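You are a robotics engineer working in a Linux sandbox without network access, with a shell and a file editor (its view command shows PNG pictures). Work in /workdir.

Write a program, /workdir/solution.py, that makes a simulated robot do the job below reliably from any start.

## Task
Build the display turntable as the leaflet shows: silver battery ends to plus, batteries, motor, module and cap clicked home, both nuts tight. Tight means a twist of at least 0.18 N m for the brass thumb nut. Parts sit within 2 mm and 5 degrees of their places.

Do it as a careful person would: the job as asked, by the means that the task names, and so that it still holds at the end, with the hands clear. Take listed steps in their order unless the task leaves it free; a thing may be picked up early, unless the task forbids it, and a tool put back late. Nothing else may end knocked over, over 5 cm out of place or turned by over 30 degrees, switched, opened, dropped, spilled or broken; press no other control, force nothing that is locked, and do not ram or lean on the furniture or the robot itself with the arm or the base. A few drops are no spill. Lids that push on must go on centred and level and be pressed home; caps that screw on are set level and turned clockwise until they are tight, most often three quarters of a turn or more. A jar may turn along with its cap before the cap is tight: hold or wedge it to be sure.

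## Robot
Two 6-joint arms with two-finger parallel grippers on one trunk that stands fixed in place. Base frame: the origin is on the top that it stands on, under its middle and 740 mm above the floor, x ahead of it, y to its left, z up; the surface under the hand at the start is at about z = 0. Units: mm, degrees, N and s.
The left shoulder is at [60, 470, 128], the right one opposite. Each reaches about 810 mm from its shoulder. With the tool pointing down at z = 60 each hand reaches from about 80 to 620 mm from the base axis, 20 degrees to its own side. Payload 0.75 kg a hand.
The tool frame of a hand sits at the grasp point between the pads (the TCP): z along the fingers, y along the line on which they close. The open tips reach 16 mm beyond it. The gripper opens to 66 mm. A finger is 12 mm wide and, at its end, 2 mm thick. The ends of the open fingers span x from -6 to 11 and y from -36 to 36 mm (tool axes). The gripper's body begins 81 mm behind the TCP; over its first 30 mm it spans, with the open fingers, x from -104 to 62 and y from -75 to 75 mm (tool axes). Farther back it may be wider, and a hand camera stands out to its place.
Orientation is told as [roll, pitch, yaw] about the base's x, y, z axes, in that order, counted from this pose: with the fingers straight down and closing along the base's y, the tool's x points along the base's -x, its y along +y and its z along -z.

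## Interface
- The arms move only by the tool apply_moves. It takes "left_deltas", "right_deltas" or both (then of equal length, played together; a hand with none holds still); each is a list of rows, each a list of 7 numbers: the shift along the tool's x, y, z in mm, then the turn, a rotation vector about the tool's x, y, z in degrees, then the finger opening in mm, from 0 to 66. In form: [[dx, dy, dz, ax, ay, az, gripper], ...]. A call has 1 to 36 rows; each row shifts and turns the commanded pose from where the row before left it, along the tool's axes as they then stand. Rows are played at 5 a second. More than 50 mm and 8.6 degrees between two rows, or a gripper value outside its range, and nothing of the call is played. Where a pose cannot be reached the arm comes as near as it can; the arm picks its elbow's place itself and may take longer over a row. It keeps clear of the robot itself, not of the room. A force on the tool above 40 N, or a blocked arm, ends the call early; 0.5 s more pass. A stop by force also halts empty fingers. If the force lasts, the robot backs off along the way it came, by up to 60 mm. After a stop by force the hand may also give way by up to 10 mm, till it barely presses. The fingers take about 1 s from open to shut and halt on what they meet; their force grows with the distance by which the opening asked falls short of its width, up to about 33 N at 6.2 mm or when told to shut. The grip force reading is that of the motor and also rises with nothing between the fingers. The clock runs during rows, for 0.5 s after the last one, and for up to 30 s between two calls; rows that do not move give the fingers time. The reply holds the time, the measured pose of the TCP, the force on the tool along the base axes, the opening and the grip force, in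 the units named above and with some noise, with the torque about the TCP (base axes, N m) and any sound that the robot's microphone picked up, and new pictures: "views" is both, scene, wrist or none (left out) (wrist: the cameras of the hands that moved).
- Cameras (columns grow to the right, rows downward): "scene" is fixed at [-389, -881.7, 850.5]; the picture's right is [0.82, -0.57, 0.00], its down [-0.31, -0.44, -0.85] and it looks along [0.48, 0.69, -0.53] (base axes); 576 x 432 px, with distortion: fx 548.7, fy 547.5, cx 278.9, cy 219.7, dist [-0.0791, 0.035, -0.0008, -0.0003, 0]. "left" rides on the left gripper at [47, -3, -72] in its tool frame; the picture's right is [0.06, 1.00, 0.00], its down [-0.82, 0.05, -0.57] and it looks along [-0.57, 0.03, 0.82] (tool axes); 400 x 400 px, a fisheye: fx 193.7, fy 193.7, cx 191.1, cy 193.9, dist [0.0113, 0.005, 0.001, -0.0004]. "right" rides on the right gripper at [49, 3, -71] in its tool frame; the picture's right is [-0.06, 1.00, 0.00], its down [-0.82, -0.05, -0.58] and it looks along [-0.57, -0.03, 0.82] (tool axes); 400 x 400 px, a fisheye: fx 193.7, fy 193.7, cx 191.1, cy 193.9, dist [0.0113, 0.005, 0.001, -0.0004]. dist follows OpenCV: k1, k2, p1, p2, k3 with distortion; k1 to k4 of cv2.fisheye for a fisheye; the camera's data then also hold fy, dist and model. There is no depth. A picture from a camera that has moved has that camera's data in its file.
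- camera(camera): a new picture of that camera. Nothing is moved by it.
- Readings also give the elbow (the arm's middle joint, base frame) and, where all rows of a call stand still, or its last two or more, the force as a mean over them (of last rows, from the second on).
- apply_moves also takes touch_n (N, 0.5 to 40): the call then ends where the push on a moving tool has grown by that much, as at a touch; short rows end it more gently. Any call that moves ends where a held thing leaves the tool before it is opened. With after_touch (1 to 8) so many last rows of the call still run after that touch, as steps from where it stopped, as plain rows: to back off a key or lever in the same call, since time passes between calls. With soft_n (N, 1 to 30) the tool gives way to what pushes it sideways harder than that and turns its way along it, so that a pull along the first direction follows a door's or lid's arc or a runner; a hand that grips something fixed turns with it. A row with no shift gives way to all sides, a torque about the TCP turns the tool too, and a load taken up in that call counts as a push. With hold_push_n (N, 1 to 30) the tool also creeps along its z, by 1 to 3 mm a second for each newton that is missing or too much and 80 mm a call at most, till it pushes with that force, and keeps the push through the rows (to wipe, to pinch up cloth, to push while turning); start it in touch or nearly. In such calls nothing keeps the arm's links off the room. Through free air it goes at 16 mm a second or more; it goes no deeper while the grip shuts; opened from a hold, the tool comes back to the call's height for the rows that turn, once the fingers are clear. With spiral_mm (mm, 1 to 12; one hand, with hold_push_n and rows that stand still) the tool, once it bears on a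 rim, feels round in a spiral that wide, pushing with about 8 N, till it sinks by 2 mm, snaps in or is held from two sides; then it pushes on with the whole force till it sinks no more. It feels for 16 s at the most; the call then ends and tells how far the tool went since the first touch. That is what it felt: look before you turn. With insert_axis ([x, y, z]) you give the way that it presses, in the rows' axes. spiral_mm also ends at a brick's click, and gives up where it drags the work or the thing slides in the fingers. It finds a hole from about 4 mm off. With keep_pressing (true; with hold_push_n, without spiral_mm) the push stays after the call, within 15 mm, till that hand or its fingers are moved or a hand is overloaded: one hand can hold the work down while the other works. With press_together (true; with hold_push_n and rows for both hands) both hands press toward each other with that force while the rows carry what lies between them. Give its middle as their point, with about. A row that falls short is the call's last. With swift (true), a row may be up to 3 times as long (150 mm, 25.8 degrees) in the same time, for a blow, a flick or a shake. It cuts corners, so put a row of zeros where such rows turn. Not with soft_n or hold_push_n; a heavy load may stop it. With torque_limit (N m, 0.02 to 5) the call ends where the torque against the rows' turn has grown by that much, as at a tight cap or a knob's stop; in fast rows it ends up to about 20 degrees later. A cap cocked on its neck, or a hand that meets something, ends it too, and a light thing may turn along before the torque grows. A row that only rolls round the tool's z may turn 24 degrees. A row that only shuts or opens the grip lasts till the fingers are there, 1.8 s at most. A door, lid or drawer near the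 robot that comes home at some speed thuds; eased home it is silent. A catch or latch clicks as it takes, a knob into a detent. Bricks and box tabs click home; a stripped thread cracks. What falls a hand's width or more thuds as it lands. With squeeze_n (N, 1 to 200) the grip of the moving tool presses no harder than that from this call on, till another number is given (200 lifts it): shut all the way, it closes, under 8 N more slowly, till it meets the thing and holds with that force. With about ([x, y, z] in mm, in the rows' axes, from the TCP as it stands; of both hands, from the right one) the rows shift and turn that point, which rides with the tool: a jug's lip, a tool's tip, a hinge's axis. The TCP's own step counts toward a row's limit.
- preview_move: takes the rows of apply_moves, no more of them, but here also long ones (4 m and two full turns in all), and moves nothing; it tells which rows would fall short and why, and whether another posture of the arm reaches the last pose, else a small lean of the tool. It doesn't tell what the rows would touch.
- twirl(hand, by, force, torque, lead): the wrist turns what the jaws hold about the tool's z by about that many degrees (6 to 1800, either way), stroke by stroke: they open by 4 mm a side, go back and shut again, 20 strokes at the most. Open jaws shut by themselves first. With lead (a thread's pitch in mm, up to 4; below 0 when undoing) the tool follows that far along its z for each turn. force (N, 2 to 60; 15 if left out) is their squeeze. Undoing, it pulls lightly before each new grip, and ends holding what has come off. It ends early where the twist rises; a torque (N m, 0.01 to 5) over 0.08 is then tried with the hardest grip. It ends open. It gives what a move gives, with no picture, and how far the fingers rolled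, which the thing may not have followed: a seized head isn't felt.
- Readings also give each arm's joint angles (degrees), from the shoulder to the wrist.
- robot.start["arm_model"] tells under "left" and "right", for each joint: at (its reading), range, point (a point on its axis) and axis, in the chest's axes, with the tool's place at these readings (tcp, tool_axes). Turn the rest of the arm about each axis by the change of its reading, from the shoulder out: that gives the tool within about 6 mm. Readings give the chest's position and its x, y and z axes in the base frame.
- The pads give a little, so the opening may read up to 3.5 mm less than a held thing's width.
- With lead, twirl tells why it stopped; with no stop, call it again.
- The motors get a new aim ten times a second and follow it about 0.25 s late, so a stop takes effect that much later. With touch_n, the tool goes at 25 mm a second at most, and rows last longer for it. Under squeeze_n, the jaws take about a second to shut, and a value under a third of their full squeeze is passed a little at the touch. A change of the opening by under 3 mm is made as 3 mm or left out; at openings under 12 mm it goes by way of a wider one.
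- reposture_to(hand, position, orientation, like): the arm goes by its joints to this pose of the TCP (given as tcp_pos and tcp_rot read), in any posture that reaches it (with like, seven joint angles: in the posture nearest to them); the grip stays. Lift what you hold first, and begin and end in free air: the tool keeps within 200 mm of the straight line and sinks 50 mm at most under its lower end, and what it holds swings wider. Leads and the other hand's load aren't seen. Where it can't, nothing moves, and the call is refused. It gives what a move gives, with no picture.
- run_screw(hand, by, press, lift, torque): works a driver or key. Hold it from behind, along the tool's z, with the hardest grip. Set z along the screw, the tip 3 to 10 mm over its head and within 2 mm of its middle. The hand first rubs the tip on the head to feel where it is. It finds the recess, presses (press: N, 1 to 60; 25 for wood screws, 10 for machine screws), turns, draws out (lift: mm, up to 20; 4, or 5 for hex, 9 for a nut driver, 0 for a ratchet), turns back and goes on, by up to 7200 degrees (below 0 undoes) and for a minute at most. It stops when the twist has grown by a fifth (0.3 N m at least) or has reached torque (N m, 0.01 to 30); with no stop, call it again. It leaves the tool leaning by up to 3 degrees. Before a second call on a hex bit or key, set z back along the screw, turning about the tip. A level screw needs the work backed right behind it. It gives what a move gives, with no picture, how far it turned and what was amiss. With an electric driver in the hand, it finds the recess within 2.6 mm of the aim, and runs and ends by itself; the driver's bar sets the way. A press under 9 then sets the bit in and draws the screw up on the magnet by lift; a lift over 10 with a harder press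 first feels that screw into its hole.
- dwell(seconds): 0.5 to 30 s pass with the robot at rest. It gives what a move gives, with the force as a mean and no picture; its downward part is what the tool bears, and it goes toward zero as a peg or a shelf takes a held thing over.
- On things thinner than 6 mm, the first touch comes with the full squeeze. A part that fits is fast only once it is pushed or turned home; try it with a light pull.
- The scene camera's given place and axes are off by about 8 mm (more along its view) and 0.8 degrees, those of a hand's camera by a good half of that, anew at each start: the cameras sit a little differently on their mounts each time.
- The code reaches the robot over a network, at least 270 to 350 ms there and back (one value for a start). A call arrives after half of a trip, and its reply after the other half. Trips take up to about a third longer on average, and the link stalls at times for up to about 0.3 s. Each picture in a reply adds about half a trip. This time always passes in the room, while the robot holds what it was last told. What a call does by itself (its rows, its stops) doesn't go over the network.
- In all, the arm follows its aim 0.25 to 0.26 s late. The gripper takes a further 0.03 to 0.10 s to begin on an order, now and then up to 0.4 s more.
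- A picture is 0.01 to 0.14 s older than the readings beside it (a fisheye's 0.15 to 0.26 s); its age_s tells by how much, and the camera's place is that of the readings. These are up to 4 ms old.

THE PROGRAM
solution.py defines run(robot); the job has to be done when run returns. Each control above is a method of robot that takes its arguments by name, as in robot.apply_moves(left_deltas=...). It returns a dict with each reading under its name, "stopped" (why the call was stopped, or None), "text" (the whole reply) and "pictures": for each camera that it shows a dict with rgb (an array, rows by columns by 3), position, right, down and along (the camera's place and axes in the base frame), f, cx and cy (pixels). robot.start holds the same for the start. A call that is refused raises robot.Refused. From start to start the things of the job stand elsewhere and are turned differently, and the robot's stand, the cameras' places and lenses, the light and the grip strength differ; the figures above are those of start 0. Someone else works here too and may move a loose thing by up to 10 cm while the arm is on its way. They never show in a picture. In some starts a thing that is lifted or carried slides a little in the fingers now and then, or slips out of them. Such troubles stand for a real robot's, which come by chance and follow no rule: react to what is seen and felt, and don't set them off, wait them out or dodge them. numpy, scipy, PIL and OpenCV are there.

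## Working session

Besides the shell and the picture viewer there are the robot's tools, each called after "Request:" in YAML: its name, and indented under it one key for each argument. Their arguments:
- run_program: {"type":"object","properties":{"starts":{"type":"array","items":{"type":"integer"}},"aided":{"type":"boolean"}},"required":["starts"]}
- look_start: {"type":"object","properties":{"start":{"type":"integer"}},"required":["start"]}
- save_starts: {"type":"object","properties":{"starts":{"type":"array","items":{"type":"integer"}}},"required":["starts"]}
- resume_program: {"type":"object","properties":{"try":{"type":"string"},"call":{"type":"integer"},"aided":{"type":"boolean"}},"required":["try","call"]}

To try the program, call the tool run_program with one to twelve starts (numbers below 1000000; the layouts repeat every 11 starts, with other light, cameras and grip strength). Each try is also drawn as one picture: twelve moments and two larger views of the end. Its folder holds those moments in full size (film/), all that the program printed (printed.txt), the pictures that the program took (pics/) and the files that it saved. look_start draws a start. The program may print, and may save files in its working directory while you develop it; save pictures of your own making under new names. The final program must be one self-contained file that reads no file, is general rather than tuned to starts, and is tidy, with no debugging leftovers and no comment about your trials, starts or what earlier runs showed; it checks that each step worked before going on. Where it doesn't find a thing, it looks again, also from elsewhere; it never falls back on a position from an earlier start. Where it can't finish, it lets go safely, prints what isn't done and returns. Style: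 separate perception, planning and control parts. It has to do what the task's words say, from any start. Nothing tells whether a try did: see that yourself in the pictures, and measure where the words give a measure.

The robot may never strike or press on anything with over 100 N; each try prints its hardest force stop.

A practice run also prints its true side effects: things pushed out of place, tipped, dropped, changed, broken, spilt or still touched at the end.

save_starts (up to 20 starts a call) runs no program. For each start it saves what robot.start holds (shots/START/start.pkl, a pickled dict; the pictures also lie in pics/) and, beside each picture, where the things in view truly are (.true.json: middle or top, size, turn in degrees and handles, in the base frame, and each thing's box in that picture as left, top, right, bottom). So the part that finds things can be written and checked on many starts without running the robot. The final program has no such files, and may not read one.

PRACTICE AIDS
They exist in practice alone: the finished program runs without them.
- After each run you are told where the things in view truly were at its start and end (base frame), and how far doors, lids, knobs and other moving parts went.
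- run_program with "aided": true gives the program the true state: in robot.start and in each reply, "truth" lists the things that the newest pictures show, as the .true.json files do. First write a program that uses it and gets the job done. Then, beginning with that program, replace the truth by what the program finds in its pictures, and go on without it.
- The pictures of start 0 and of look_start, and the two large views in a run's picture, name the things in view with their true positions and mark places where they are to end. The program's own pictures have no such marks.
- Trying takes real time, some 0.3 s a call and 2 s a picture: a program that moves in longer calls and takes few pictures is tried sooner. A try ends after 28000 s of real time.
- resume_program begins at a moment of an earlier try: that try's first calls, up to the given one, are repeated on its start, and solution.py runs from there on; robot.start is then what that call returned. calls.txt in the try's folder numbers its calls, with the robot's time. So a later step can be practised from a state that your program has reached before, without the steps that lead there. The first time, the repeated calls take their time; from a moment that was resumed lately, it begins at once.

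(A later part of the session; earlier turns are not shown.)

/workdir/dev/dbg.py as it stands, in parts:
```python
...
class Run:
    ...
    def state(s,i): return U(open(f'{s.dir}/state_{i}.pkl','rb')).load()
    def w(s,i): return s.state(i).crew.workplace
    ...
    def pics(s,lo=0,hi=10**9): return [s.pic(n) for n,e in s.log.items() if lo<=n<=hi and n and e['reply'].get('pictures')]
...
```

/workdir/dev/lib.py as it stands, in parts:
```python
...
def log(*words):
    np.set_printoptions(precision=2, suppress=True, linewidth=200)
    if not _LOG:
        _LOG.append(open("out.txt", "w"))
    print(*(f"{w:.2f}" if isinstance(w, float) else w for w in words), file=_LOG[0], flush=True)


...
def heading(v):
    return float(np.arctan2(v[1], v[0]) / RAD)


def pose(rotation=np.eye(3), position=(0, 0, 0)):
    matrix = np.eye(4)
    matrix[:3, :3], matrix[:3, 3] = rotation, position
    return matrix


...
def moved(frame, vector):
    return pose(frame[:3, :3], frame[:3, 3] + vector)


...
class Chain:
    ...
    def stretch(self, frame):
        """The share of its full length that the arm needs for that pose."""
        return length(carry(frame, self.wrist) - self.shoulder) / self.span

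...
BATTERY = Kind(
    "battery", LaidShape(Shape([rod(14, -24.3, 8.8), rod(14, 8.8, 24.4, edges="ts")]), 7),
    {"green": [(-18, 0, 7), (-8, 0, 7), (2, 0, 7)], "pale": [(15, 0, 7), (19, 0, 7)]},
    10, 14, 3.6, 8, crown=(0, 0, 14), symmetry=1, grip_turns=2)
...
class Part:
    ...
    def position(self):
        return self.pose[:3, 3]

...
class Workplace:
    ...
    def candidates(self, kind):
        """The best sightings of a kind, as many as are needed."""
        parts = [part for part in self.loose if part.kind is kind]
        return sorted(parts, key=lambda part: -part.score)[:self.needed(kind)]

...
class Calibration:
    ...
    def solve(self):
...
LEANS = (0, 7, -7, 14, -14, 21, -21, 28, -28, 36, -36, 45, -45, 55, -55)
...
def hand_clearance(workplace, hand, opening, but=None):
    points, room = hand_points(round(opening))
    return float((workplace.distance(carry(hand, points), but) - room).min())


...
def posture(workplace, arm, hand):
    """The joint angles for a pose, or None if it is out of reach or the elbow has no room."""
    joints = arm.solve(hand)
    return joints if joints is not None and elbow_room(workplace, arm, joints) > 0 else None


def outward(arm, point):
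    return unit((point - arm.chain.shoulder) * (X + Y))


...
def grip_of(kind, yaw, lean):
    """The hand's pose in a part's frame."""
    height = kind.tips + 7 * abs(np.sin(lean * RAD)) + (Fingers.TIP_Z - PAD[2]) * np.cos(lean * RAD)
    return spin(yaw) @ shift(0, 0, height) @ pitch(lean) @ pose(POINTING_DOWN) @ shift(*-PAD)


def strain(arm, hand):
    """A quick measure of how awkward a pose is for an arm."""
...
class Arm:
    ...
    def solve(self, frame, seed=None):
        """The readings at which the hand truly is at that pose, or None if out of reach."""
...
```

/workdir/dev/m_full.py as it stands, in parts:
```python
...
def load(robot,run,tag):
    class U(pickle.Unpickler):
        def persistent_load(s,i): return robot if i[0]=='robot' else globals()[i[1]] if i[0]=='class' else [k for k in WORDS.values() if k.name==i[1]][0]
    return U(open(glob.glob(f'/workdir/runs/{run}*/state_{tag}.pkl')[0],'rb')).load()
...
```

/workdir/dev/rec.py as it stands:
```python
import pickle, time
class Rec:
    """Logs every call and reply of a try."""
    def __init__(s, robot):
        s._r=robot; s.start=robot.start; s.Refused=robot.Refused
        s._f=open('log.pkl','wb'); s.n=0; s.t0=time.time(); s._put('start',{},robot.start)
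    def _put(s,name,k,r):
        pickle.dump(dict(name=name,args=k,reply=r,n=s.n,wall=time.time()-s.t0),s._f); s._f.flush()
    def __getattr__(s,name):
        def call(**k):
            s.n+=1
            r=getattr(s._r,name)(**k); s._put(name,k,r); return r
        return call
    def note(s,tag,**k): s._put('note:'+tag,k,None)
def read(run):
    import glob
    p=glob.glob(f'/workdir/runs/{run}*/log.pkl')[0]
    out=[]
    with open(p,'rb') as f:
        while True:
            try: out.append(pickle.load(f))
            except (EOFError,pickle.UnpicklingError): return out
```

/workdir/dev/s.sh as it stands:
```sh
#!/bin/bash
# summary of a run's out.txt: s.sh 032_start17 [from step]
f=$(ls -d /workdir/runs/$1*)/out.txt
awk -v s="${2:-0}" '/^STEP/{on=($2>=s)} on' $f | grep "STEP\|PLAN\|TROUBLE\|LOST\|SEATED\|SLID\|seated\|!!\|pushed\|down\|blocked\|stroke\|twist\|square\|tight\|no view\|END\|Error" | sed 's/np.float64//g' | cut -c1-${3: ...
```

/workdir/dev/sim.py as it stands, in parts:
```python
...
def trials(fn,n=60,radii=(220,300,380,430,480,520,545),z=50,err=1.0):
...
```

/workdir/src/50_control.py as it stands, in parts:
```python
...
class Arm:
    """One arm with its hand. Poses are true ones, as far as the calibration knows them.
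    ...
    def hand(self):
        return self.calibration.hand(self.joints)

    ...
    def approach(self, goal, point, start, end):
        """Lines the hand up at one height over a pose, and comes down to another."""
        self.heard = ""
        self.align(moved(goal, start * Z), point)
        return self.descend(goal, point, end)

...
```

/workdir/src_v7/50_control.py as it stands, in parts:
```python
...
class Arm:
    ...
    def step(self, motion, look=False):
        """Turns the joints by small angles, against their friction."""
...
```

```bash
cd /workdir/dev; cat > t63.py <<'E'
from sim import *
g0=Arm.glide
def gl(self,step,point):
    o=outward(self,self.hand[:3,3]); r=step@o; lim=K*(1-self.chain.stretch(self.hand))
    g0(self,step+o*(np.clip(r*G2,-lim,lim)-r),point)
Arm.glide=gl
for K,G2 in ((100,1),(100,.6),(10,1),(10,.6),(6,1)):
    print(K,G2)
    def f(a,G,p): return [a.approach(G,p,16,0)>1]
    trials(f,50,(480,545,565,575))
E
python3 t63.py | cut -c1-130
```

```text
100 1
r 480 str 0.83: rad -0.02+-0.44 tan 0.24 z -0.16+-0.53 | lat90 0.79 max 1.28 tilt 0.31/0.85 yaw 0.30 calls 7.4 [0.] [0.]
r 545 str 0.93: rad -0.13+-0.51 tan 0.23 z -0.69+-1.03 | lat90 0.93 max 1.75 tilt 0.39/1.06 yaw 0.38 calls 7.3 [0.] [0.]
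r 565 str 0.96: rad -0.02+-0.81 tan 0.25 z  4.23+-8.31 | lat90 1.32 max 1.76 tilt 0.45/0.95 yaw 0.34 calls 7.7 [0.34] [1.]
r 575 str 0.98: rad -0.19+-0.69 tan 0.23 z  5.38+-9.47 | lat90 1.16 max 1.64 tilt 0.40/1.03 yaw 0.40 calls 6.8 [0.38] [1.]
100 0.6
r 480 str 0.83: rad -0.02+-0.31 tan 0.22 z -0.08+-0.50 | lat90 0.55 max 1.01 tilt 0.28/0.92 yaw 0.30 calls 7.5 [0.] [0.]
r 545 str 0.93: rad -0.20+-0.50 tan 0.24 z -0.60+-0.99 | lat90 1.00 max 1.30 tilt 0.36/0.92 yaw 0.38 calls 7.5 [0.] [0.]
r 565 str 0.96: rad -0.39+-0.54 tan 0.21 z  0.81+-5.35 | lat90 1.10 max 1.55 tilt 0.38/0.85 yaw 0.40 calls 8.5 [0.08] [1.]
r 575 str 0.98: rad -0.27+-0.58 tan 0.22 z  2.17+-7.56 | lat90 1.06 max 1.43 tilt 0.38/0.94 yaw 0.40 calls 7.5 [0.14] [1.]
10 1
r 480 str 0.83: rad -0.02+-0.45 tan 0.24 z -0.21+-0.58 | lat90 0.79 max 1.46 tilt 0.31/0.71 yaw 0.30 calls 7.4 [0.] [0.]
r 545 str 0.93: rad -0.21+-0.45 tan 0.23 z -0.45+-0.87 | lat90 0.92 max 1.75 tilt 0.34/0.92 yaw 0.38 calls 7.4 [0.] [0.]
r 565 str 0.96: rad -0.36+-0.56 tan 0.23 z -0.90+-1.20 | lat90 1.00 max 2.07 tilt 0.39/0.85 yaw 0.34 calls 9.3 [0.02] [1.]
r 575 str 0.98: rad -0.57+-0.50 tan 0.23 z -0.11+-2.80 | lat90 1.16 max 1.72 tilt 0.34/0.92 yaw 0.40 calls 8.1 [0.02] [1.]
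10 0.6
r 480 str 0.83: rad -0.02+-0.31 tan 0.22 z -0.08+-0.50 | lat90 0.55 max 1.01 tilt 0.28/0.92 yaw 0.30 calls 7.5 [0.] [0.]
r 545 str 0.93: rad -0.23+-0.46 tan 0.23 z -0.58+-0.99 | lat90 0.93 max 1.30 tilt 0.35/0.92 yaw 0.38 calls 7.5 [0.] [0.]
r 565 str 0.96: rad -0.55+-0.48 tan 0.20 z -0.93+-1.27 | lat90 1.25 max 1.54 tilt 0.35/0.81 yaw 0.40 calls 9.0 [0.] [0.]
r 575 str 0.98: rad -0.62+-0.51 tan 0.23 z -0.13+-2.83 | lat90 1.17 max 1.72 tilt 0.33/0.85 yaw 0.30 calls 8.1 [0.02] [1.]
6 1
r 480 str 0.83: rad -0.07+-0.40 tan 0.24 z -0.20+-0.62 | lat90 0.79 max 1.08 tilt 0.31/1.20 yaw 0.30 calls 7.5 [0.] [0.]
r 545 str 0.93: rad -0.27+-0.51 tan 0.22 z -0.40+-0.82 | lat90 0.97 max 1.75 tilt 0.32/0.81 yaw 0.38 calls 7.5 [0.] [0.]
r 565 str 0.96: rad -0.43+-0.54 tan 0.22 z -0.92+-1.28 | lat90 1.16 max 1.55 tilt 0.39/0.91 yaw 0.34 calls 9.3 [0.] [0.]
r 575 str 0.98: rad -0.74+-0.67 tan 0.21 z  0.18+-2.67 | lat90 1.46 max 2.76 tilt 0.33/0.81 yaw 0.40 calls 8.0 [0.02] [1.]
```

```bash
cd /workdir; dev/s.sh 032_start15 9 150 | head -24; grep -n "STEP 9" -A70 runs/032_start15/out.txt | grep "lower\|at \[\|pic \|chassis\|down" | cut -c1-190 | head -40
```

```text
STEP 9 nut call 901 sim 1579.60 wall 1044.49 cpu 58.60
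PLAN nut left 0.05 0.00 False
  down 9.93 
  down 9.72 
  down 11.32 
  down 11.16 
  down 11.30 
  down 10.92 
  down 10.78 
  down 10.29 
TROUBLE the nut does not go into its place
  SLID
PLAN nut left 0.00 0.00 False
  down 9.25 
  down 8.98 
  down 8.84 
  down 8.52 
  down 8.66 
  down 8.51 
  down 8.71 
  down 8.99 
TROUBLE the nut does not go into its place
PLAN nut left 0.00 0.00 False
  down 9.59 
696-    pic 913 held [ 4.96 -0.   19.67] tilt 0.45 w 24.20 [([187.0, -8.0, 17.0], 0)] 
698-    pic 914 held [ 5.16 -0.04 19.55] tilt 0.27 w 24.20 [([188.0, -12.0, 44.0], 1)] 
700-    pic 915 held [ 5.19 -0.09 19.61] tilt 1.23 w 24.20 [([255.0, 131.0, 114.0], 2)] 
701-  chassis [ 0.02 -0.6   0.02 -0.02  0.01  0.14] 0.46 235
703-    pic 919 held [ 5.24 -0.08 19.59] tilt 1.74 w 24.20 [([257.0, 133.0, 102.0], 3)] 
704-  at [ 1.57 -4.41 12.62]
705-     lower 0.00 [ 1.98 -4.67 12.03] [-1.49 -1.04  0.29] [ 0.4 -2.3  3.6] 
706-     lower 2.50 [ 1.22 -4.26  9.93] [-1.42 -0.98  0.37] [ 0.3 -2.8  6.4] 
707-     lower 0 [ 1.22 -4.26 10.03] [-1.42 -0.99  0.37] [-2.4  3.7  5.3] 
708-     lower 2.50 [ 1.23 -4.39  9.93] [-1.5  -1.04  0.37] [ 1.3 -1.9 10.4] 
709-     lower 3.00 [ 1.33 -4.39  9.93] [-1.5  -1.04  0.37] [-1.6  0.3  9.9] 
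710-     lower 3.00 [ 1.33 -4.39  9.93] [-1.5  -1.04  0.37] [-1.13  0.83  8.81] 
711-  down 9.93 
713-    pic 931 held [ 5.18 -0.1  19.6 ] tilt 3.44 w 24.20 [([256.0, 128.0, 117.0], 4)] 
714-  chassis [-0.28  0.22  0.11 -0.01 -0.   -0.16] 0.45 245
716-    pic 935 held [ 5.2  -0.08 19.62] tilt 0.91 w 24.20 [([257.0, 133.0, 101.0], 2)] 
717-  at [ 1.74 -3.55 12.41]
718-     lower 0.00 [ 1.83 -3.89 11.21] [-0.65 -0.78  0.51] [ 0.6 -1.7  1.8] 
719-     lower 0.00 [ 1.72 -3.79 10.51] [-0.65 -0.78  0.5 ] [ 0.6 -0.9  2.4] 
720-     lower 2.50 [ 1.92 -3.82  9.72] [-0.74 -0.82  0.48] [ 1.3 -2.6  9.5] 
721-     lower 2.50 [ 1.92 -3.95  9.72] [-0.82 -0.88  0.48] [ 2.2 -1.9 10.1] 
722-     lower 3.00 [ 2.02 -3.95  9.72] [-0.82 -0.87  0.48] [-1.7  1.7  8.1] 
723-     lower 3.00 [ 2.02 -3.95  9.72] [-0.82 -0.87  0.48] [-1.22  1.12  7.07] 
724-  down 9.72 
726-    pic 947 held [ 6.29 -0.14 20.53] tilt 3.03 w 24.20 [([258.0, 130.0, 113.0], 3)] 
727-  chassis [-0.21  0.1  -0.02 -0.02  0.02 -0.03] 0.44 249
729-    pic 951 held [ 6.31 -0.12 20.52] tilt 1.27 w 24.20 [([260.0, 131.0, 100.0], 2)] 
730-  at [ 1.57 -4.82 12.42]
731-     lower 0.00 [ 1.79 -5.08 11.82] [-1.31 -0.82  0.18] [ 0.2 -1.8  2.4] 
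732-     lower 2.50 [ 1.77 -5.05 11.32] [-1.22 -0.77  0.19] [-0.1  1.   6.9] 
733-     lower 3.00 [ 1.77 -5.05 11.32] [-1.22 -0.77  0.19] [0.6 0.4 9.1] 
734-     lower 3.00 [ 1.78 -5.08 11.32] [-1.31 -0.82  0.18] [0.03 0.05 9.  ] 
735-  down 11.32 
737-    pic 961 held [ 6.31 -0.13 20.52] tilt 3.11 w 24.20 [([259.0, 126.0, 114.0], 3)] 
738-  chassis [-0.01 -0.12  0.09 -0.01  0.02 -0.04] 0.44 251
740-    pic 965 held [ 6.3  -0.11 20.51] tilt 0.78 w 24.20 [([255.0, 133.0, 99.0], 1)] 
741-  at [ 2.62 -4.94 12.96]
742-     lower 0.00 [ 2.8  -5.07 11.36] [-1.19 -0.87  0.1 ] [ 1.  -0.1  2.9] 
743-     lower 0 [ 2.79 -5.08 11.26] [-1.19 -0.88  0.2 ] [0.1 0.2 6.1] 
744-     lower 2.50 [ 2.8  -5.17 11.26] [-1.19 -0.87  0.1 ] [ 0.3 -0.2  8.4] 
```

```bash
cd /workdir; for s in 14 17; do for st in 9 10; do grep -n "STEP $st " -A70 runs/032_start$s/out.txt | grep "lower\|at \[\|down\|seated" | cut -c1-120 | head -12; echo; done; done
```

```text
911-  at [ 1.47 -0.49 13.3 ]
912-     lower 0.00 [ 1.55 -0.36 12.49] [ 0.56 -0.09  0.09] [-2.4  5.8 -0.6] 
913-     lower 0.00 [ 1.76 -1.24 12.2 ] [ 0.34 -0.12  0.09] [-0.9  4.2  1.5] 
914-     lower 2.50 [ 1.32 -2.03  9.79] [0.37 0.02 0.09] [-1.5  2.3  2.6] 
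915-     lower 0 [ 1.32 -2.03  9.79] [0.37 0.02 0.09] [-1.1 -0.5  5.3] 
916-     lower 2.50 [ 1.75 -2.74  9.4 ] [ 0.06 -0.06  0.09] [ 0.4 -0.8  6.1] 
917-     lower 3.00 [ 1.85 -2.74  9.4 ] [ 0.06 -0.06  0.09] [-0.6 -1.4  6.1] 
918-     lower 3.00 [ 1.85 -2.74  9.4 ] [ 0.06 -0.06  0.09] [ 0.03 -1.3   5.93] 
919-  down 9.40 
925-  at [ 0.63 -0.25 12.97]
926-     lower 0.00 [ 0.65 -0.58 11.47] [ 0.13 -0.21  0.17] [ 1.5 -1.   1.7] 
927-     lower 0 [ 0.56 -0.69 10.06] [ 0.13 -0.21  0.07] [ 1.1 -1.3  2.5] 

983-  at [ 1.69  2.93 13.03]
984-     lower 0.00 [ 1.59  3.03 12.63] [ 0.85 -0.1   0.18] [2.1 1.2 1.9] 
985-     lower 2.50 [1.23 2.65 9.07] [0.7  0.04 0.19] [-2.4 -3.1  0.7] 
986-     lower 0 [1.43 2.96 8.86] [0.7  0.04 0.09] [-0.6  0.   0.5] 
987-     lower 2.50 [1.18 2.73 5.16] [ 0.72 -0.1   0.15] [1.  1.8 2.4] 
988-     lower 0 [1.05 2.71 4.98] [ 0.64 -0.03  0.15] [-1.9 -2.6  1.3] 
989-     lower 2.50 [2.47 3.78 3.22] [ 0.87 -0.37  0.2 ] [0.9 0.5 3.7] 
990-  down 3.22 
992-  seated [ 0.05 -0.13  5.92 -0.82 -0.07  0.  ] 0.70 1.00 194
993-  seated [ 0.04 -0.12  3.04 -0.9  -0.06  0.  ] 0.70 1.00 194
994-  seated [ 0.01 -0.11  0.15 -0.98 -0.05  0.  ] 0.70 1.00 194
1011-  seated [-0.15 -1.12 -1.1  -2.61 -0.01 -0.01] 0.72 1.00 194

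790-  at [ 0.38 -0.06 12.26]
791-     lower 0.00 [ 0.28  0.03 12.16] [-0.05  0.03 -0.41] [-0.6  1.6  1. ] 
792-     lower 2.50 [0.15 0.22 9.26] [-0.05  0.04 -0.34] [0.5 0.2 2.5] 
793-     lower 0 [-0.29 -0.53  8.64] [-0.24  0.15 -0.34] [ 0.9 -2.8  3.3] 
794-     lower 2.50 [-0.09  0.07  5.95] [-0.2   0.08 -0.27] [ 1.5 -0.7  2.3] 
795-     lower 0 [ 0.21 -0.13  5.05] [-0.2   0.08 -0.28] [-2.9  5.7  1.1] 
796-     lower 0 [ 0.2  -0.09  5.03] [-0.11  0.13 -0.27] [-2.6  4.8  1.8] 
797-     lower 2.50 [ 0.2  -0.09  5.03] [-0.11  0.13 -0.27] [ 2.5 -2.4  9.6] 
798-     lower 3.00 [ 0.21 -0.13  4.95] [-0.2   0.08 -0.28] [ 1.  -2.4  9.8] 
799-     lower 3.00 [ 0.21 -0.13  4.95] [-0.2   0.08 -0.28] [ 1.5 -1.5  9.6] 
800-  down 4.95 
802-  seated [-0.1   0.67  6.14  0.89 -0.06  0.  ] 0.72 1.00 193

837-  at [-0.17  0.1  11.85]
838-     lower 0.00 [ 0.37  0.82 11.54] [ 0.34  0.05 -0.26] [1.4 1.7 1.2] 
839-     lower 2.50 [-0.14  0.3   8.34] [ 0.06  0.33 -0.26] [-0.4 -0.3  0. ] 
840-     lower 0 [-0.42  0.43  6.24] [ 0.13  0.26 -0.25] [0.1 0.3 3.4] 
841-     lower 0 [-0.4   0.51  6.24] [ 0.34  0.19 -0.24] [3.2 3.4 7.4] 
842-     lower 2.50 [-0.33  0.53  6.23] [ 0.41  0.26 -0.24] [2.7 2.3 8.5] 
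843-     lower 3.00 [-0.3   0.56  6.23] [ 0.49  0.2  -0.24] [-0.3  0.   6. ] 
844-     lower 3.00 [-0.38  0.53  6.24] [ 0.42  0.12 -0.24] [0.24 0.33 6.65] 
845-  down 6.24 
847-  seated [ 0.23  0.61  5.74  0.24 -2.11  0.01] 0.72 1.00 195
848-  seated [ 0.2   0.58  2.89  0.25 -2.08  0.01] 0.72 1.00 195
849-  seated [ 0.21  0.57  0.02  0.31 -2.21  0.  ] 0.72 1.00 195
```

```bash
cd /workdir; dev/s.sh 032_start11 0 150 | head; dev/s.sh 032_start12 0 150 | head; grep -h "inspect" runs/032_start1[12]/out.txt | sed 's/np.float64//g' | cut -c1-250 | head -8; cd dev; cat > t64.py <<'E'
from dbg import *
import lib
for run,step in (('032_start11',1),('032_start12',1)):
    R=Run(run,0,0); b=R.state(max(int(p.split('_')[-1][:-4]) for p in glob.glob(R.dir+'/state_*.pkl'))); w=b.crew.workplace
    Arm.meets_own_body=lambda s,f: False
    for part in w.candidates(BATTERY):
        print(run,part.position.round(1),heading(part.pose[:3,0]),'mat',w.mat[:3,3].round())
        for arm in b.crew.arms[:1]:
            for lean in LEANS[:9]:
                print(lean,[ (round(strain(arm,h),1),round(hand_clearance(w,h,23,part),1),posture(w,arm,moved(h,15*Z)) is not None,arm.solve(h) is not None) for h in [part.pose@grip_of(BATTERY,y,lean) for y in (0,180)]])
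E
python3 t64.py | sed 's/np.float64//g'
```

```text
STEP 0 battery call 45 sim 178.70 wall 105.98 cpu 28.83
PLAN battery left 0.74 7.00 False
  down 4.30 
  pushed [0.17 0.73 0.69] [0.7 0.6 9.1] snap
  seated [-0.65  0.05  1.18  0.    1.54 -0.61] 0.66 1.00 209
STEP 1 battery call 104 sim 284.00 wall 161.61 cpu 33.33
PLAN battery left inf False False
TROUBLE no way to grip the battery is free
PLAN battery left inf False False
TROUBLE no way to grip the battery is free
STEP 0 battery call 44 sim 179.60 wall 105.58 cpu 31.58
PLAN battery left 1.39 7.00 False
  down 4.65 
  pushed [0.19 0.8  0.2 ] [ 1.5 -0.9  8.9] snap
  seated [-0.61  0.39  0.05  0.    0.69  0.99] 0.60 1.00 203
STEP 1 battery call 81 sim 269.60 wall 149.64 cpu 35.25
PLAN battery left inf False False
TROUBLE no way to grip the battery is free
PLAN battery left inf False False
TROUBLE no way to grip the battery is free
  inspect left [('battery', [183.6, 284.0, 9.4], 0, (0.66)), ('motor', [219.3, 339.1, 9.4], 0, (0.61)), ('ball', [258.2, 225.3, 10.1], 0, (0.59)), ('ball', [244.1, 296.0, 11.4], 0, (0.55))]
  inspect left [('battery', [204.0, 522.1, -0.6], 0, (0.67))]
  inspect left [('battery', [204.1, 522.0, -0.9], 0, (0.67))]
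  inspect left [('battery', [204.0, 521.9, -0.4], 0, (0.67))]
  inspect left [('battery', [204.2, 522.0, -0.3], 0, (0.64))]
  inspect left [('battery', [203.9, 522.1, -0.8], 0, (0.64))]
  inspect left [('battery', [204.0, 522.1, -0.7], 0, (0.66))]
  inspect left [('battery', [204.0, 522.0, -0.3], 0, (0.65))]
032_start11 [203.2 517.8  -0.2] -1.0413555862058077 mat [308. 109.   0.]
0 [(0.0, -5.1, True, True), (3.0, -5.3, True, True)]
7 [(0.2, -5.1, True, True), (3.1, -12.3, True, True)]
-7 [(0.2, -12.5, True, True), (3.2, -5.2, True, True)]
14 [(0.8, -5.0, True, True), (3.7, -16.7, True, True)]
-14 [(0.8, -21.0, True, True), (3.8, -5.2, True, True)]
21 [(1.7, -5.0, True, True), (4.6, -31.6, True, True)]
-21 [(1.7, -30.5, True, True), (4.8, -5.2, False, False)]
28 [(3.1, -4.9, True, True), (5.9, -47.3, True, True)]
-28 [(3.1, -40.7, True, True), (6.2, -5.2, False, False)]
032_start12 [200.1 200.3   1.7] -88.0371681905244 mat [358. 113.   0.]
0 [(0.0, -3.2, True, True), (2.0, -3.2, True, True)]
7 [(0.2, -3.1, True, True), (2.2, -3.1, True, True)]
-7 [(0.2, -3.2, True, True), (2.2, -3.2, True, True)]
14 [(0.8, -3.1, True, True), (2.7, -3.0, True, True)]
-14 [(0.8, -3.2, True, True), (2.8, -3.2, True, True)]
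21 [(1.8, -3.0, True, True), (3.6, -3.0, True, True)]
-21 [(1.7, -3.2, True, True), (3.8, -3.2, True, True)]
28 [(3.1, -2.9, True, True), (5.0, -2.9, True, True)]
-28 [(3.1, -3.2, True, True), (5.1, -3.2, True, True)]
```

```bash
cd /workdir; ls runs/032_start11 runs/032_start11/pics | head -40; grep -h "inspect" runs/032_start12/out.txt | sed 's/np.float64//g' | cut -c1-250 | head -5; cd dev; cat > t65.py <<'E'
from dbg import *
ims=[]
for run,lo in (('032_start11',105),('032_start12',82)):
    R=Run(run,lo,lo+12); P=R.pics()[:2]
    for p in P:
        print(p.n,[(t['name'],t['centre'],t.get('tilt'),t.get('yaw')) for t in p.truth if 'batter' in t['name']]); ims.append(p.rgb)
cv2.imwrite('/tmp/a.png',cv2.resize(np.hstack(ims),None,fx=1.1,fy=1.1)[...,::-1])
E
python3 t65.py
```

```text
runs/032_start11:
calls.txt
film
film.png
log.pkl
out.txt
pics
printed.txt
solution.py
state_0.pkl
state_1.pkl

runs/032_start11/pics:
000_left.json
000_left.png
000_right.json
000_right.png
000_scene.json
000_scene.png
003_right.json
003_right.png
005_right.json
005_right.png
006_right.json
006_right.png
008_right.json
008_right.png
010_right.json
010_right.png
012_right.json
012_right.png
014_right.json
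014_right.png
015_right.json
015_right.png
017_right.json
017_right.png
018_right.json
018_right.png
020_right.json
  inspect left [('battery', [303.1, 251.4, 9.6], 0, (0.64)), ('battery', [200.1, 200.3, 1.7], 0, (0.57)), ('ball', [239.7, 240.8, 9.7], 0, (0.65)), ('ball', [230.5, 305.0, 11.2], 0, (0.63))]
  inspect left [('battery', [197.8, 199.3, -1.3], 0, (0.55)), ('nut', [252.7, 142.2, 8.5], 0, (0.75)), ('ball', [231.0, 305.8, 10.6], 0, (0.68)), ('ball', [239.9, 242.5, 9.9], 0, (0.55))]
  inspect left [('battery', [198.1, 199.7, -0.4], 0, (0.56)), ('nut', [252.8, 142.8, 9.3], 0, (0.75)), ('ball', [230.9, 305.4, 11.9], 0, (0.62)), ('ball', [239.6, 242.6, 12.0], 0, (0.56)), ('ball', [202.5, 91.6, 0.2], 0, (0.36))]
  inspect left [('battery', [198.1, 199.4, -0.9], 0, (0.54)), ('nut', [252.8, 142.4, 9.0], 0, (0.75)), ('ball', [231.6, 306.4, 10.0], 0, (0.68)), ('ball', [240.9, 242.1, 9.6], 0, (0.53))]
  inspect left [('battery', [198.2, 199.6, -1.1], 0, (0.58)), ('nut', [253.2, 142.2, 8.5], 0, (0.75)), ('ball', [231.3, 306.0, 10.7], 0, (0.64)), ('ball', [239.8, 242.4, 11.6], 0, (0.57))]
107 [('green battery', [209.0, 522.0, 7.0], 0, -12.0), ('green battery', [331.0, 171.0, 32.0], 1, -91.0)]
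109 [('green battery', [209.0, 522.0, 7.0], 0, -12.0), ('green battery', [331.0, 171.0, 32.0], 1, -91.0)]
82 [('green battery', [381.0, 171.0, 31.0], 1, -89.0), ('green battery', [203.0, 197.0, 7.0], 0, -88.0)]
83 [('green battery', [381.0, 171.0, 31.0], 1, -89.0), ('green battery', [203.0, 197.0, 7.0], 0, -88.0)]
```

View /tmp/a.png

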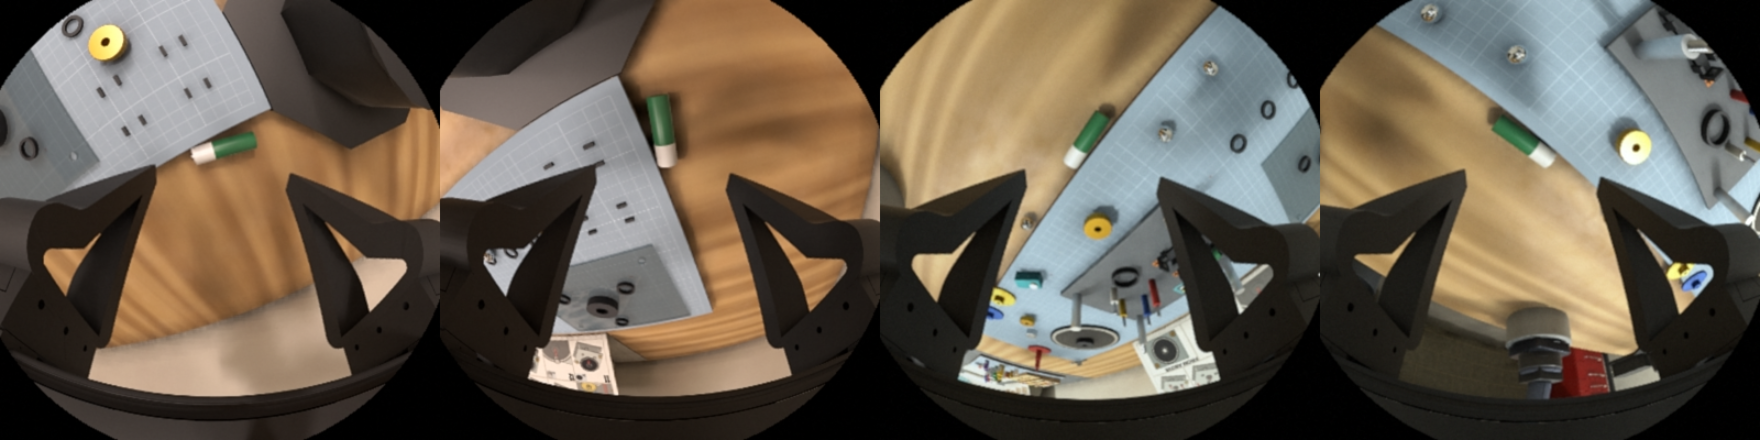

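```bash
cd /workdir/dev; cat tools.py; ls -t *.py | head -40 | tr '\n' ' '; grep -l "plan_delivery\|plan_carry" *.py
```

```text
from lib import *
import lib, rec, pickle, time
np.set_printoptions(precision=2,suppress=True,linewidth=200)
class Fake:
    def __init__(s,start): s.start=start
def pictures_of(log):
    """arms, [(side, Picture, entry)]"""
    arms={s:Arm(Fake(log[0]['reply']),s) for s in('left','right')};out=[]
    for e in log:
        r=e['reply']
        if not r or 'left_tcp_pos' not in r: continue
        for s,c in r['pictures'].items():
            if s in arms:
                a=arms[s];a._take(r);out.append((s,Picture(c,a.joints,a.width,a.calibration),e))
    return arms,out
def draw(p,items,k=3,crop=True,size=None,pad=25):
    im=cv2.resize(p.rgb,None,fx=k,fy=k,interpolation=cv2.INTER_CUBIC);U=[]
    for it,col in zip(items,[(255,0,255),(0,255,0),(0,255,255),(255,255,0)]*9):
        sh,fr=it[:2];c=visible_contour(sh,fr,p,it[2] if len(it)>2 else ());uv=p.project(carry(fr,c[0]));U.append(uv)
        for a in uv: cv2.circle(im,tuple(((a+.5)*k-.5).round().astype(int)),1 if k>4 else 0,col,-1)
    if crop and len(U[0]):
        m=(U[0].min(0)+U[0].max(0))/2*k;h=int((np.ptp(U[0],axis=0).max()/2+pad)*k)
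        im=cv2.getRectSubPix(im,(2*h,2*h),(float(round(m[0]))+.5,float(round(m[1]))+.5))
    return cv2.resize(im,(size,size),interpolation=cv2.INTER_AREA) if size else im
def sheet(ims,cols,path='/workdir/pics/a.png'):
    ims=list(ims)
    while len(ims)%cols: ims.append(ims[0]*0)
    cv2.imwrite(path,np.vstack([np.hstack(ims[i:i+cols]) for i in range(0,len(ims),cols)])[:,:,::-1])
def label(im,t):
    im=np.ascontiguousarray(im);cv2.putText(im,t,(2,13),0,.45,(0,0,0),3);cv2.putText(im,t,(2,13),0,.45,(255,255,255),1);return im
def calibrated(run):
    """arms, pictures with the note of their call; calibration redone from 'calib' pictures"""
    import os
    log=rec.read(run);arms,P=pictures_of(log)
    notes={e['n']:e for e in log if e['name'].startswith('note')}
    cache=f'/workdir/dev/cal_{run}.pkl'
    if os.path.exists(cache): vals=pickle.load(open(cache,'rb'))
    else:
        vals={}
        for side,a in arms.items():
            c=a.calibration;ps=[(p,e) for s,p,e in P if s==side]
            f=find_fingers(ps[0][0]);c.add_fingers(ps[0][0],f);c.solve()
            for p,e in ps:
                if notes.get(e['n'],{}).get('name')!='note:calib': continue
                p.locate(c)
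                f=(c.chassis_views and search_chassis(p,[c.chassis])) or search_chassis(p,chassis_guesses(p))
                if f: c.add_chassis(p,f);c.solve()
            vals[side]=c.values
        pickle.dump(vals,open(cache,'wb'))
    out=[]
    for s,a in arms.items(): a.calibration.adopt(vals[s])
    for s,p,e in P:
        p.locate(arms[s].calibration);p.side=s;p.n=e['n'];n=notes.get(e['n'],{})
        p.tag=n.get('name','note:')[5:];p.thing=n.get('args',{}).get('thing');p.truth=e['reply'].get('truth');out.append(p)
    return arms,out
def crop(p,point,mm,size):
    uv=p.project(np.array(point,float));h=mm/length(p.eye-point)*p.focal[0]
    k=size/(2*h);M=np.array([[k,0,size/2-k*uv[0]],[0,k,size/2-k*uv[1]]])
    return cv2.warpAffine(p.rgb,M,(size,size),flags=cv2.INTER_CUBIC)
def uncache(ps):
    for p in ps:
        p._slopes={}
        for k in('light','tone','paints'): p.__dict__.pop(k,None)
def ground_view(p,centre,size,height,scale):
    pts,px=p.plan(centre,size,height,scale); return cv2.remap(p.rgb,px,None,cv2.INTER_LINEAR),px,pts
def finger_mask(p): return p.clear
t65.py t64.py t63.py t62.py t60.py lib.py t61.py sim.py tools.py aims.py dbg.py t55.py t54.py t53.py m_noise.py t52.py t51.py t50.py t57.py t56.py m_full.py m_body.py ed.py t47.py t46.py t45.py t44.py t43.py t42.py t41.py t40.py t37.py t36.py t35.py t34.py t33.py data.py t32.py t31.py t30.py lib.py
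m_x.py
t23.py
```

```bash
cd /workdir/dev; cat data.py; cat t23.py | head -60; cat m_body.py | head -30; python3 - <<'E'
import pickle
f=open('/workdir/runs/032_start11/log.pkl','rb')
e=pickle.load(f); print(e['reply']['truth'][:3])
E
```

```text
from tools import *
import json
WORDS={'battery':BATTERY,'module':MODULE,'motor':MOTOR,'white':WHITE,'yellow':YELLOW,'blue':BLUE,'red d':RED,'top plate':PLATE,'nut':NUT,'ball':BALL,'platter':PLATTER,'cap':CAP}
TRUE={0:(313,110),1:(363,110),7:(363,110),8:(363,110),9:(363,110),2:(363,10),5:(363,10),3:(313,-40),6:(313,-40),10:(313,-40),4:(313,60)}
RUNS=[('009',0)]+[(f'010_start{s}',s) for s in range(12,22)]
def kind_of(t):
    for k,v in WORDS.items():
        if k in t['name']: return v
def dataset(run,start):
    """pictures in the TRUE base frame, and true things"""
    arms,P=calibrated(run); C=shift(*TRUE[start%11],0)
    for s,a in arms.items():
        a.chain.relocate(C@inverse(a.calibration.chassis))
    for p in P: p.locate(arms[p.side].calibration)
    for s,a in arms.items():
        c=a.calibration
        for p in P:
            if p.side==s and p.tag=='calib': c.chassis_views=[0]; c.add_chassis(p,Fit(C,1,np.eye(6),1))
    T=[]
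    for p in P:
        for t in p.truth or []:
            k=kind_of(t)
            if k and t['centre'][1]>-540 and not any(u['kind'] is k and length(np.subtract(u['centre'],t['centre']))<6 for u in T): T.append(dict(t,kind=k))
    return arms,P,T,C
from tools import *
exec(open('m_x.py').read())
arms,P=calibrated('010_start17')
w=Workplace(arms['left'].calibration.chassis);F=w.chassis@inverse(shift(*TRUE[6],0))
for t in json.load(open(f'/workdir/shots/17/pics/000_scene.true.json'))['things']:
    for k,v in WORDS.items():
        if k in t['name']: w.loose.append(Part(v,F@shift(t['centre'][0],t['centre'][1],t['foot_top_z'][0])@spin(t['yaw'])))
for kind,seat in LEAFLET:
    t0=time.time()
    plans=[(plan_carry(w,a,p,w.chassis@seat,kind.symmetry,LEANS[:9]),p) for p in w.loose if p.kind is kind for s,a in arms.items()]
    plan,part=min(plans,key=lambda x:x[0].cost);t1=time.time()
    if plan.arm: way=plan_travel(w,plan.arm,moved(part.pose@plan.grip,Z*45),40)
    print(kind.name,[round(p.cost,1) for p,_ in plans],plan.arm and (plan.arm.side,round(angle_between(plan.grip[:3,2],-Z))),round(t1-t0,2),round(time.time()-t1,2),len(way))
    w.loose.remove(part);part.pose=w.chassis@seat;w.built.append(part)
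from rec import Rec
import pickle
def run(robot):
    rng=np.random.default_rng(0); out=[]
    arm=Arm(robot,'left')
    base=pose(POINTING_DOWN,arm.chain.shoulder+(300,-100,60))
    arm.reposture(arm.solve(base))
    here=arm.chain.forward(arm.aim)
    for k in range(700):
        r=rng.uniform(100,230); b=rng.uniform(-80,25); z=rng.uniform(15,110)
        p=np.array([60+r*np.cos(b*RAD),470+r*np.sin(b*RAD),z])
        tip=rng.choice([0,0,8,-8,16,-16,25,-25,35])
        roll=rng.uniform(-175,175)
        h=aimed(arm,p,np.zeros(3),roll,tip*np.cross(outward(arm,p),Z)+rng.normal(0,5)*outward(arm,p))
        q=arm.solve(h)
        if q is None: continue
        far=moved(h,130*outward(arm,p)+30*Z)
        rows=[[*map(float,gap(here,far)),40.0],[*map(float,gap(far,h)),40.0]]
        try: t=robot.preview_move(left_deltas=rows)['text']
        except robot.Refused as e: t='REF '+str(e)
        out.append((h,q,t))
        if k<6: print(r,b,z,tip,roll,t)
    pickle.dump(out,open('body.pkl','wb'))
[{'name': 'white gear', 'centre': [213.0, -245.0, 17.0], 'size': [46.0, 46.0, 14.0], 'yaw': -90.0, 'tilt': 0, 'foot_top_z': [10.0, 24.0]}, {'name': 'yellow gear', 'centre': [210.0, -42.0, 17.0], 'size': [46.0, 46.0, 14.0], 'yaw': 170.0, 'tilt': 0, 'foot_top_z': [10.0, 24.0]}, {'name': 'blue gear', 'centre': [283.0, -176.0, 17.0], 'size': [46.0, 46.0, 14.0], 'yaw': 153.0, 'tilt': 0, 'foot_top_z': [10.0, 24.0]}]
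```

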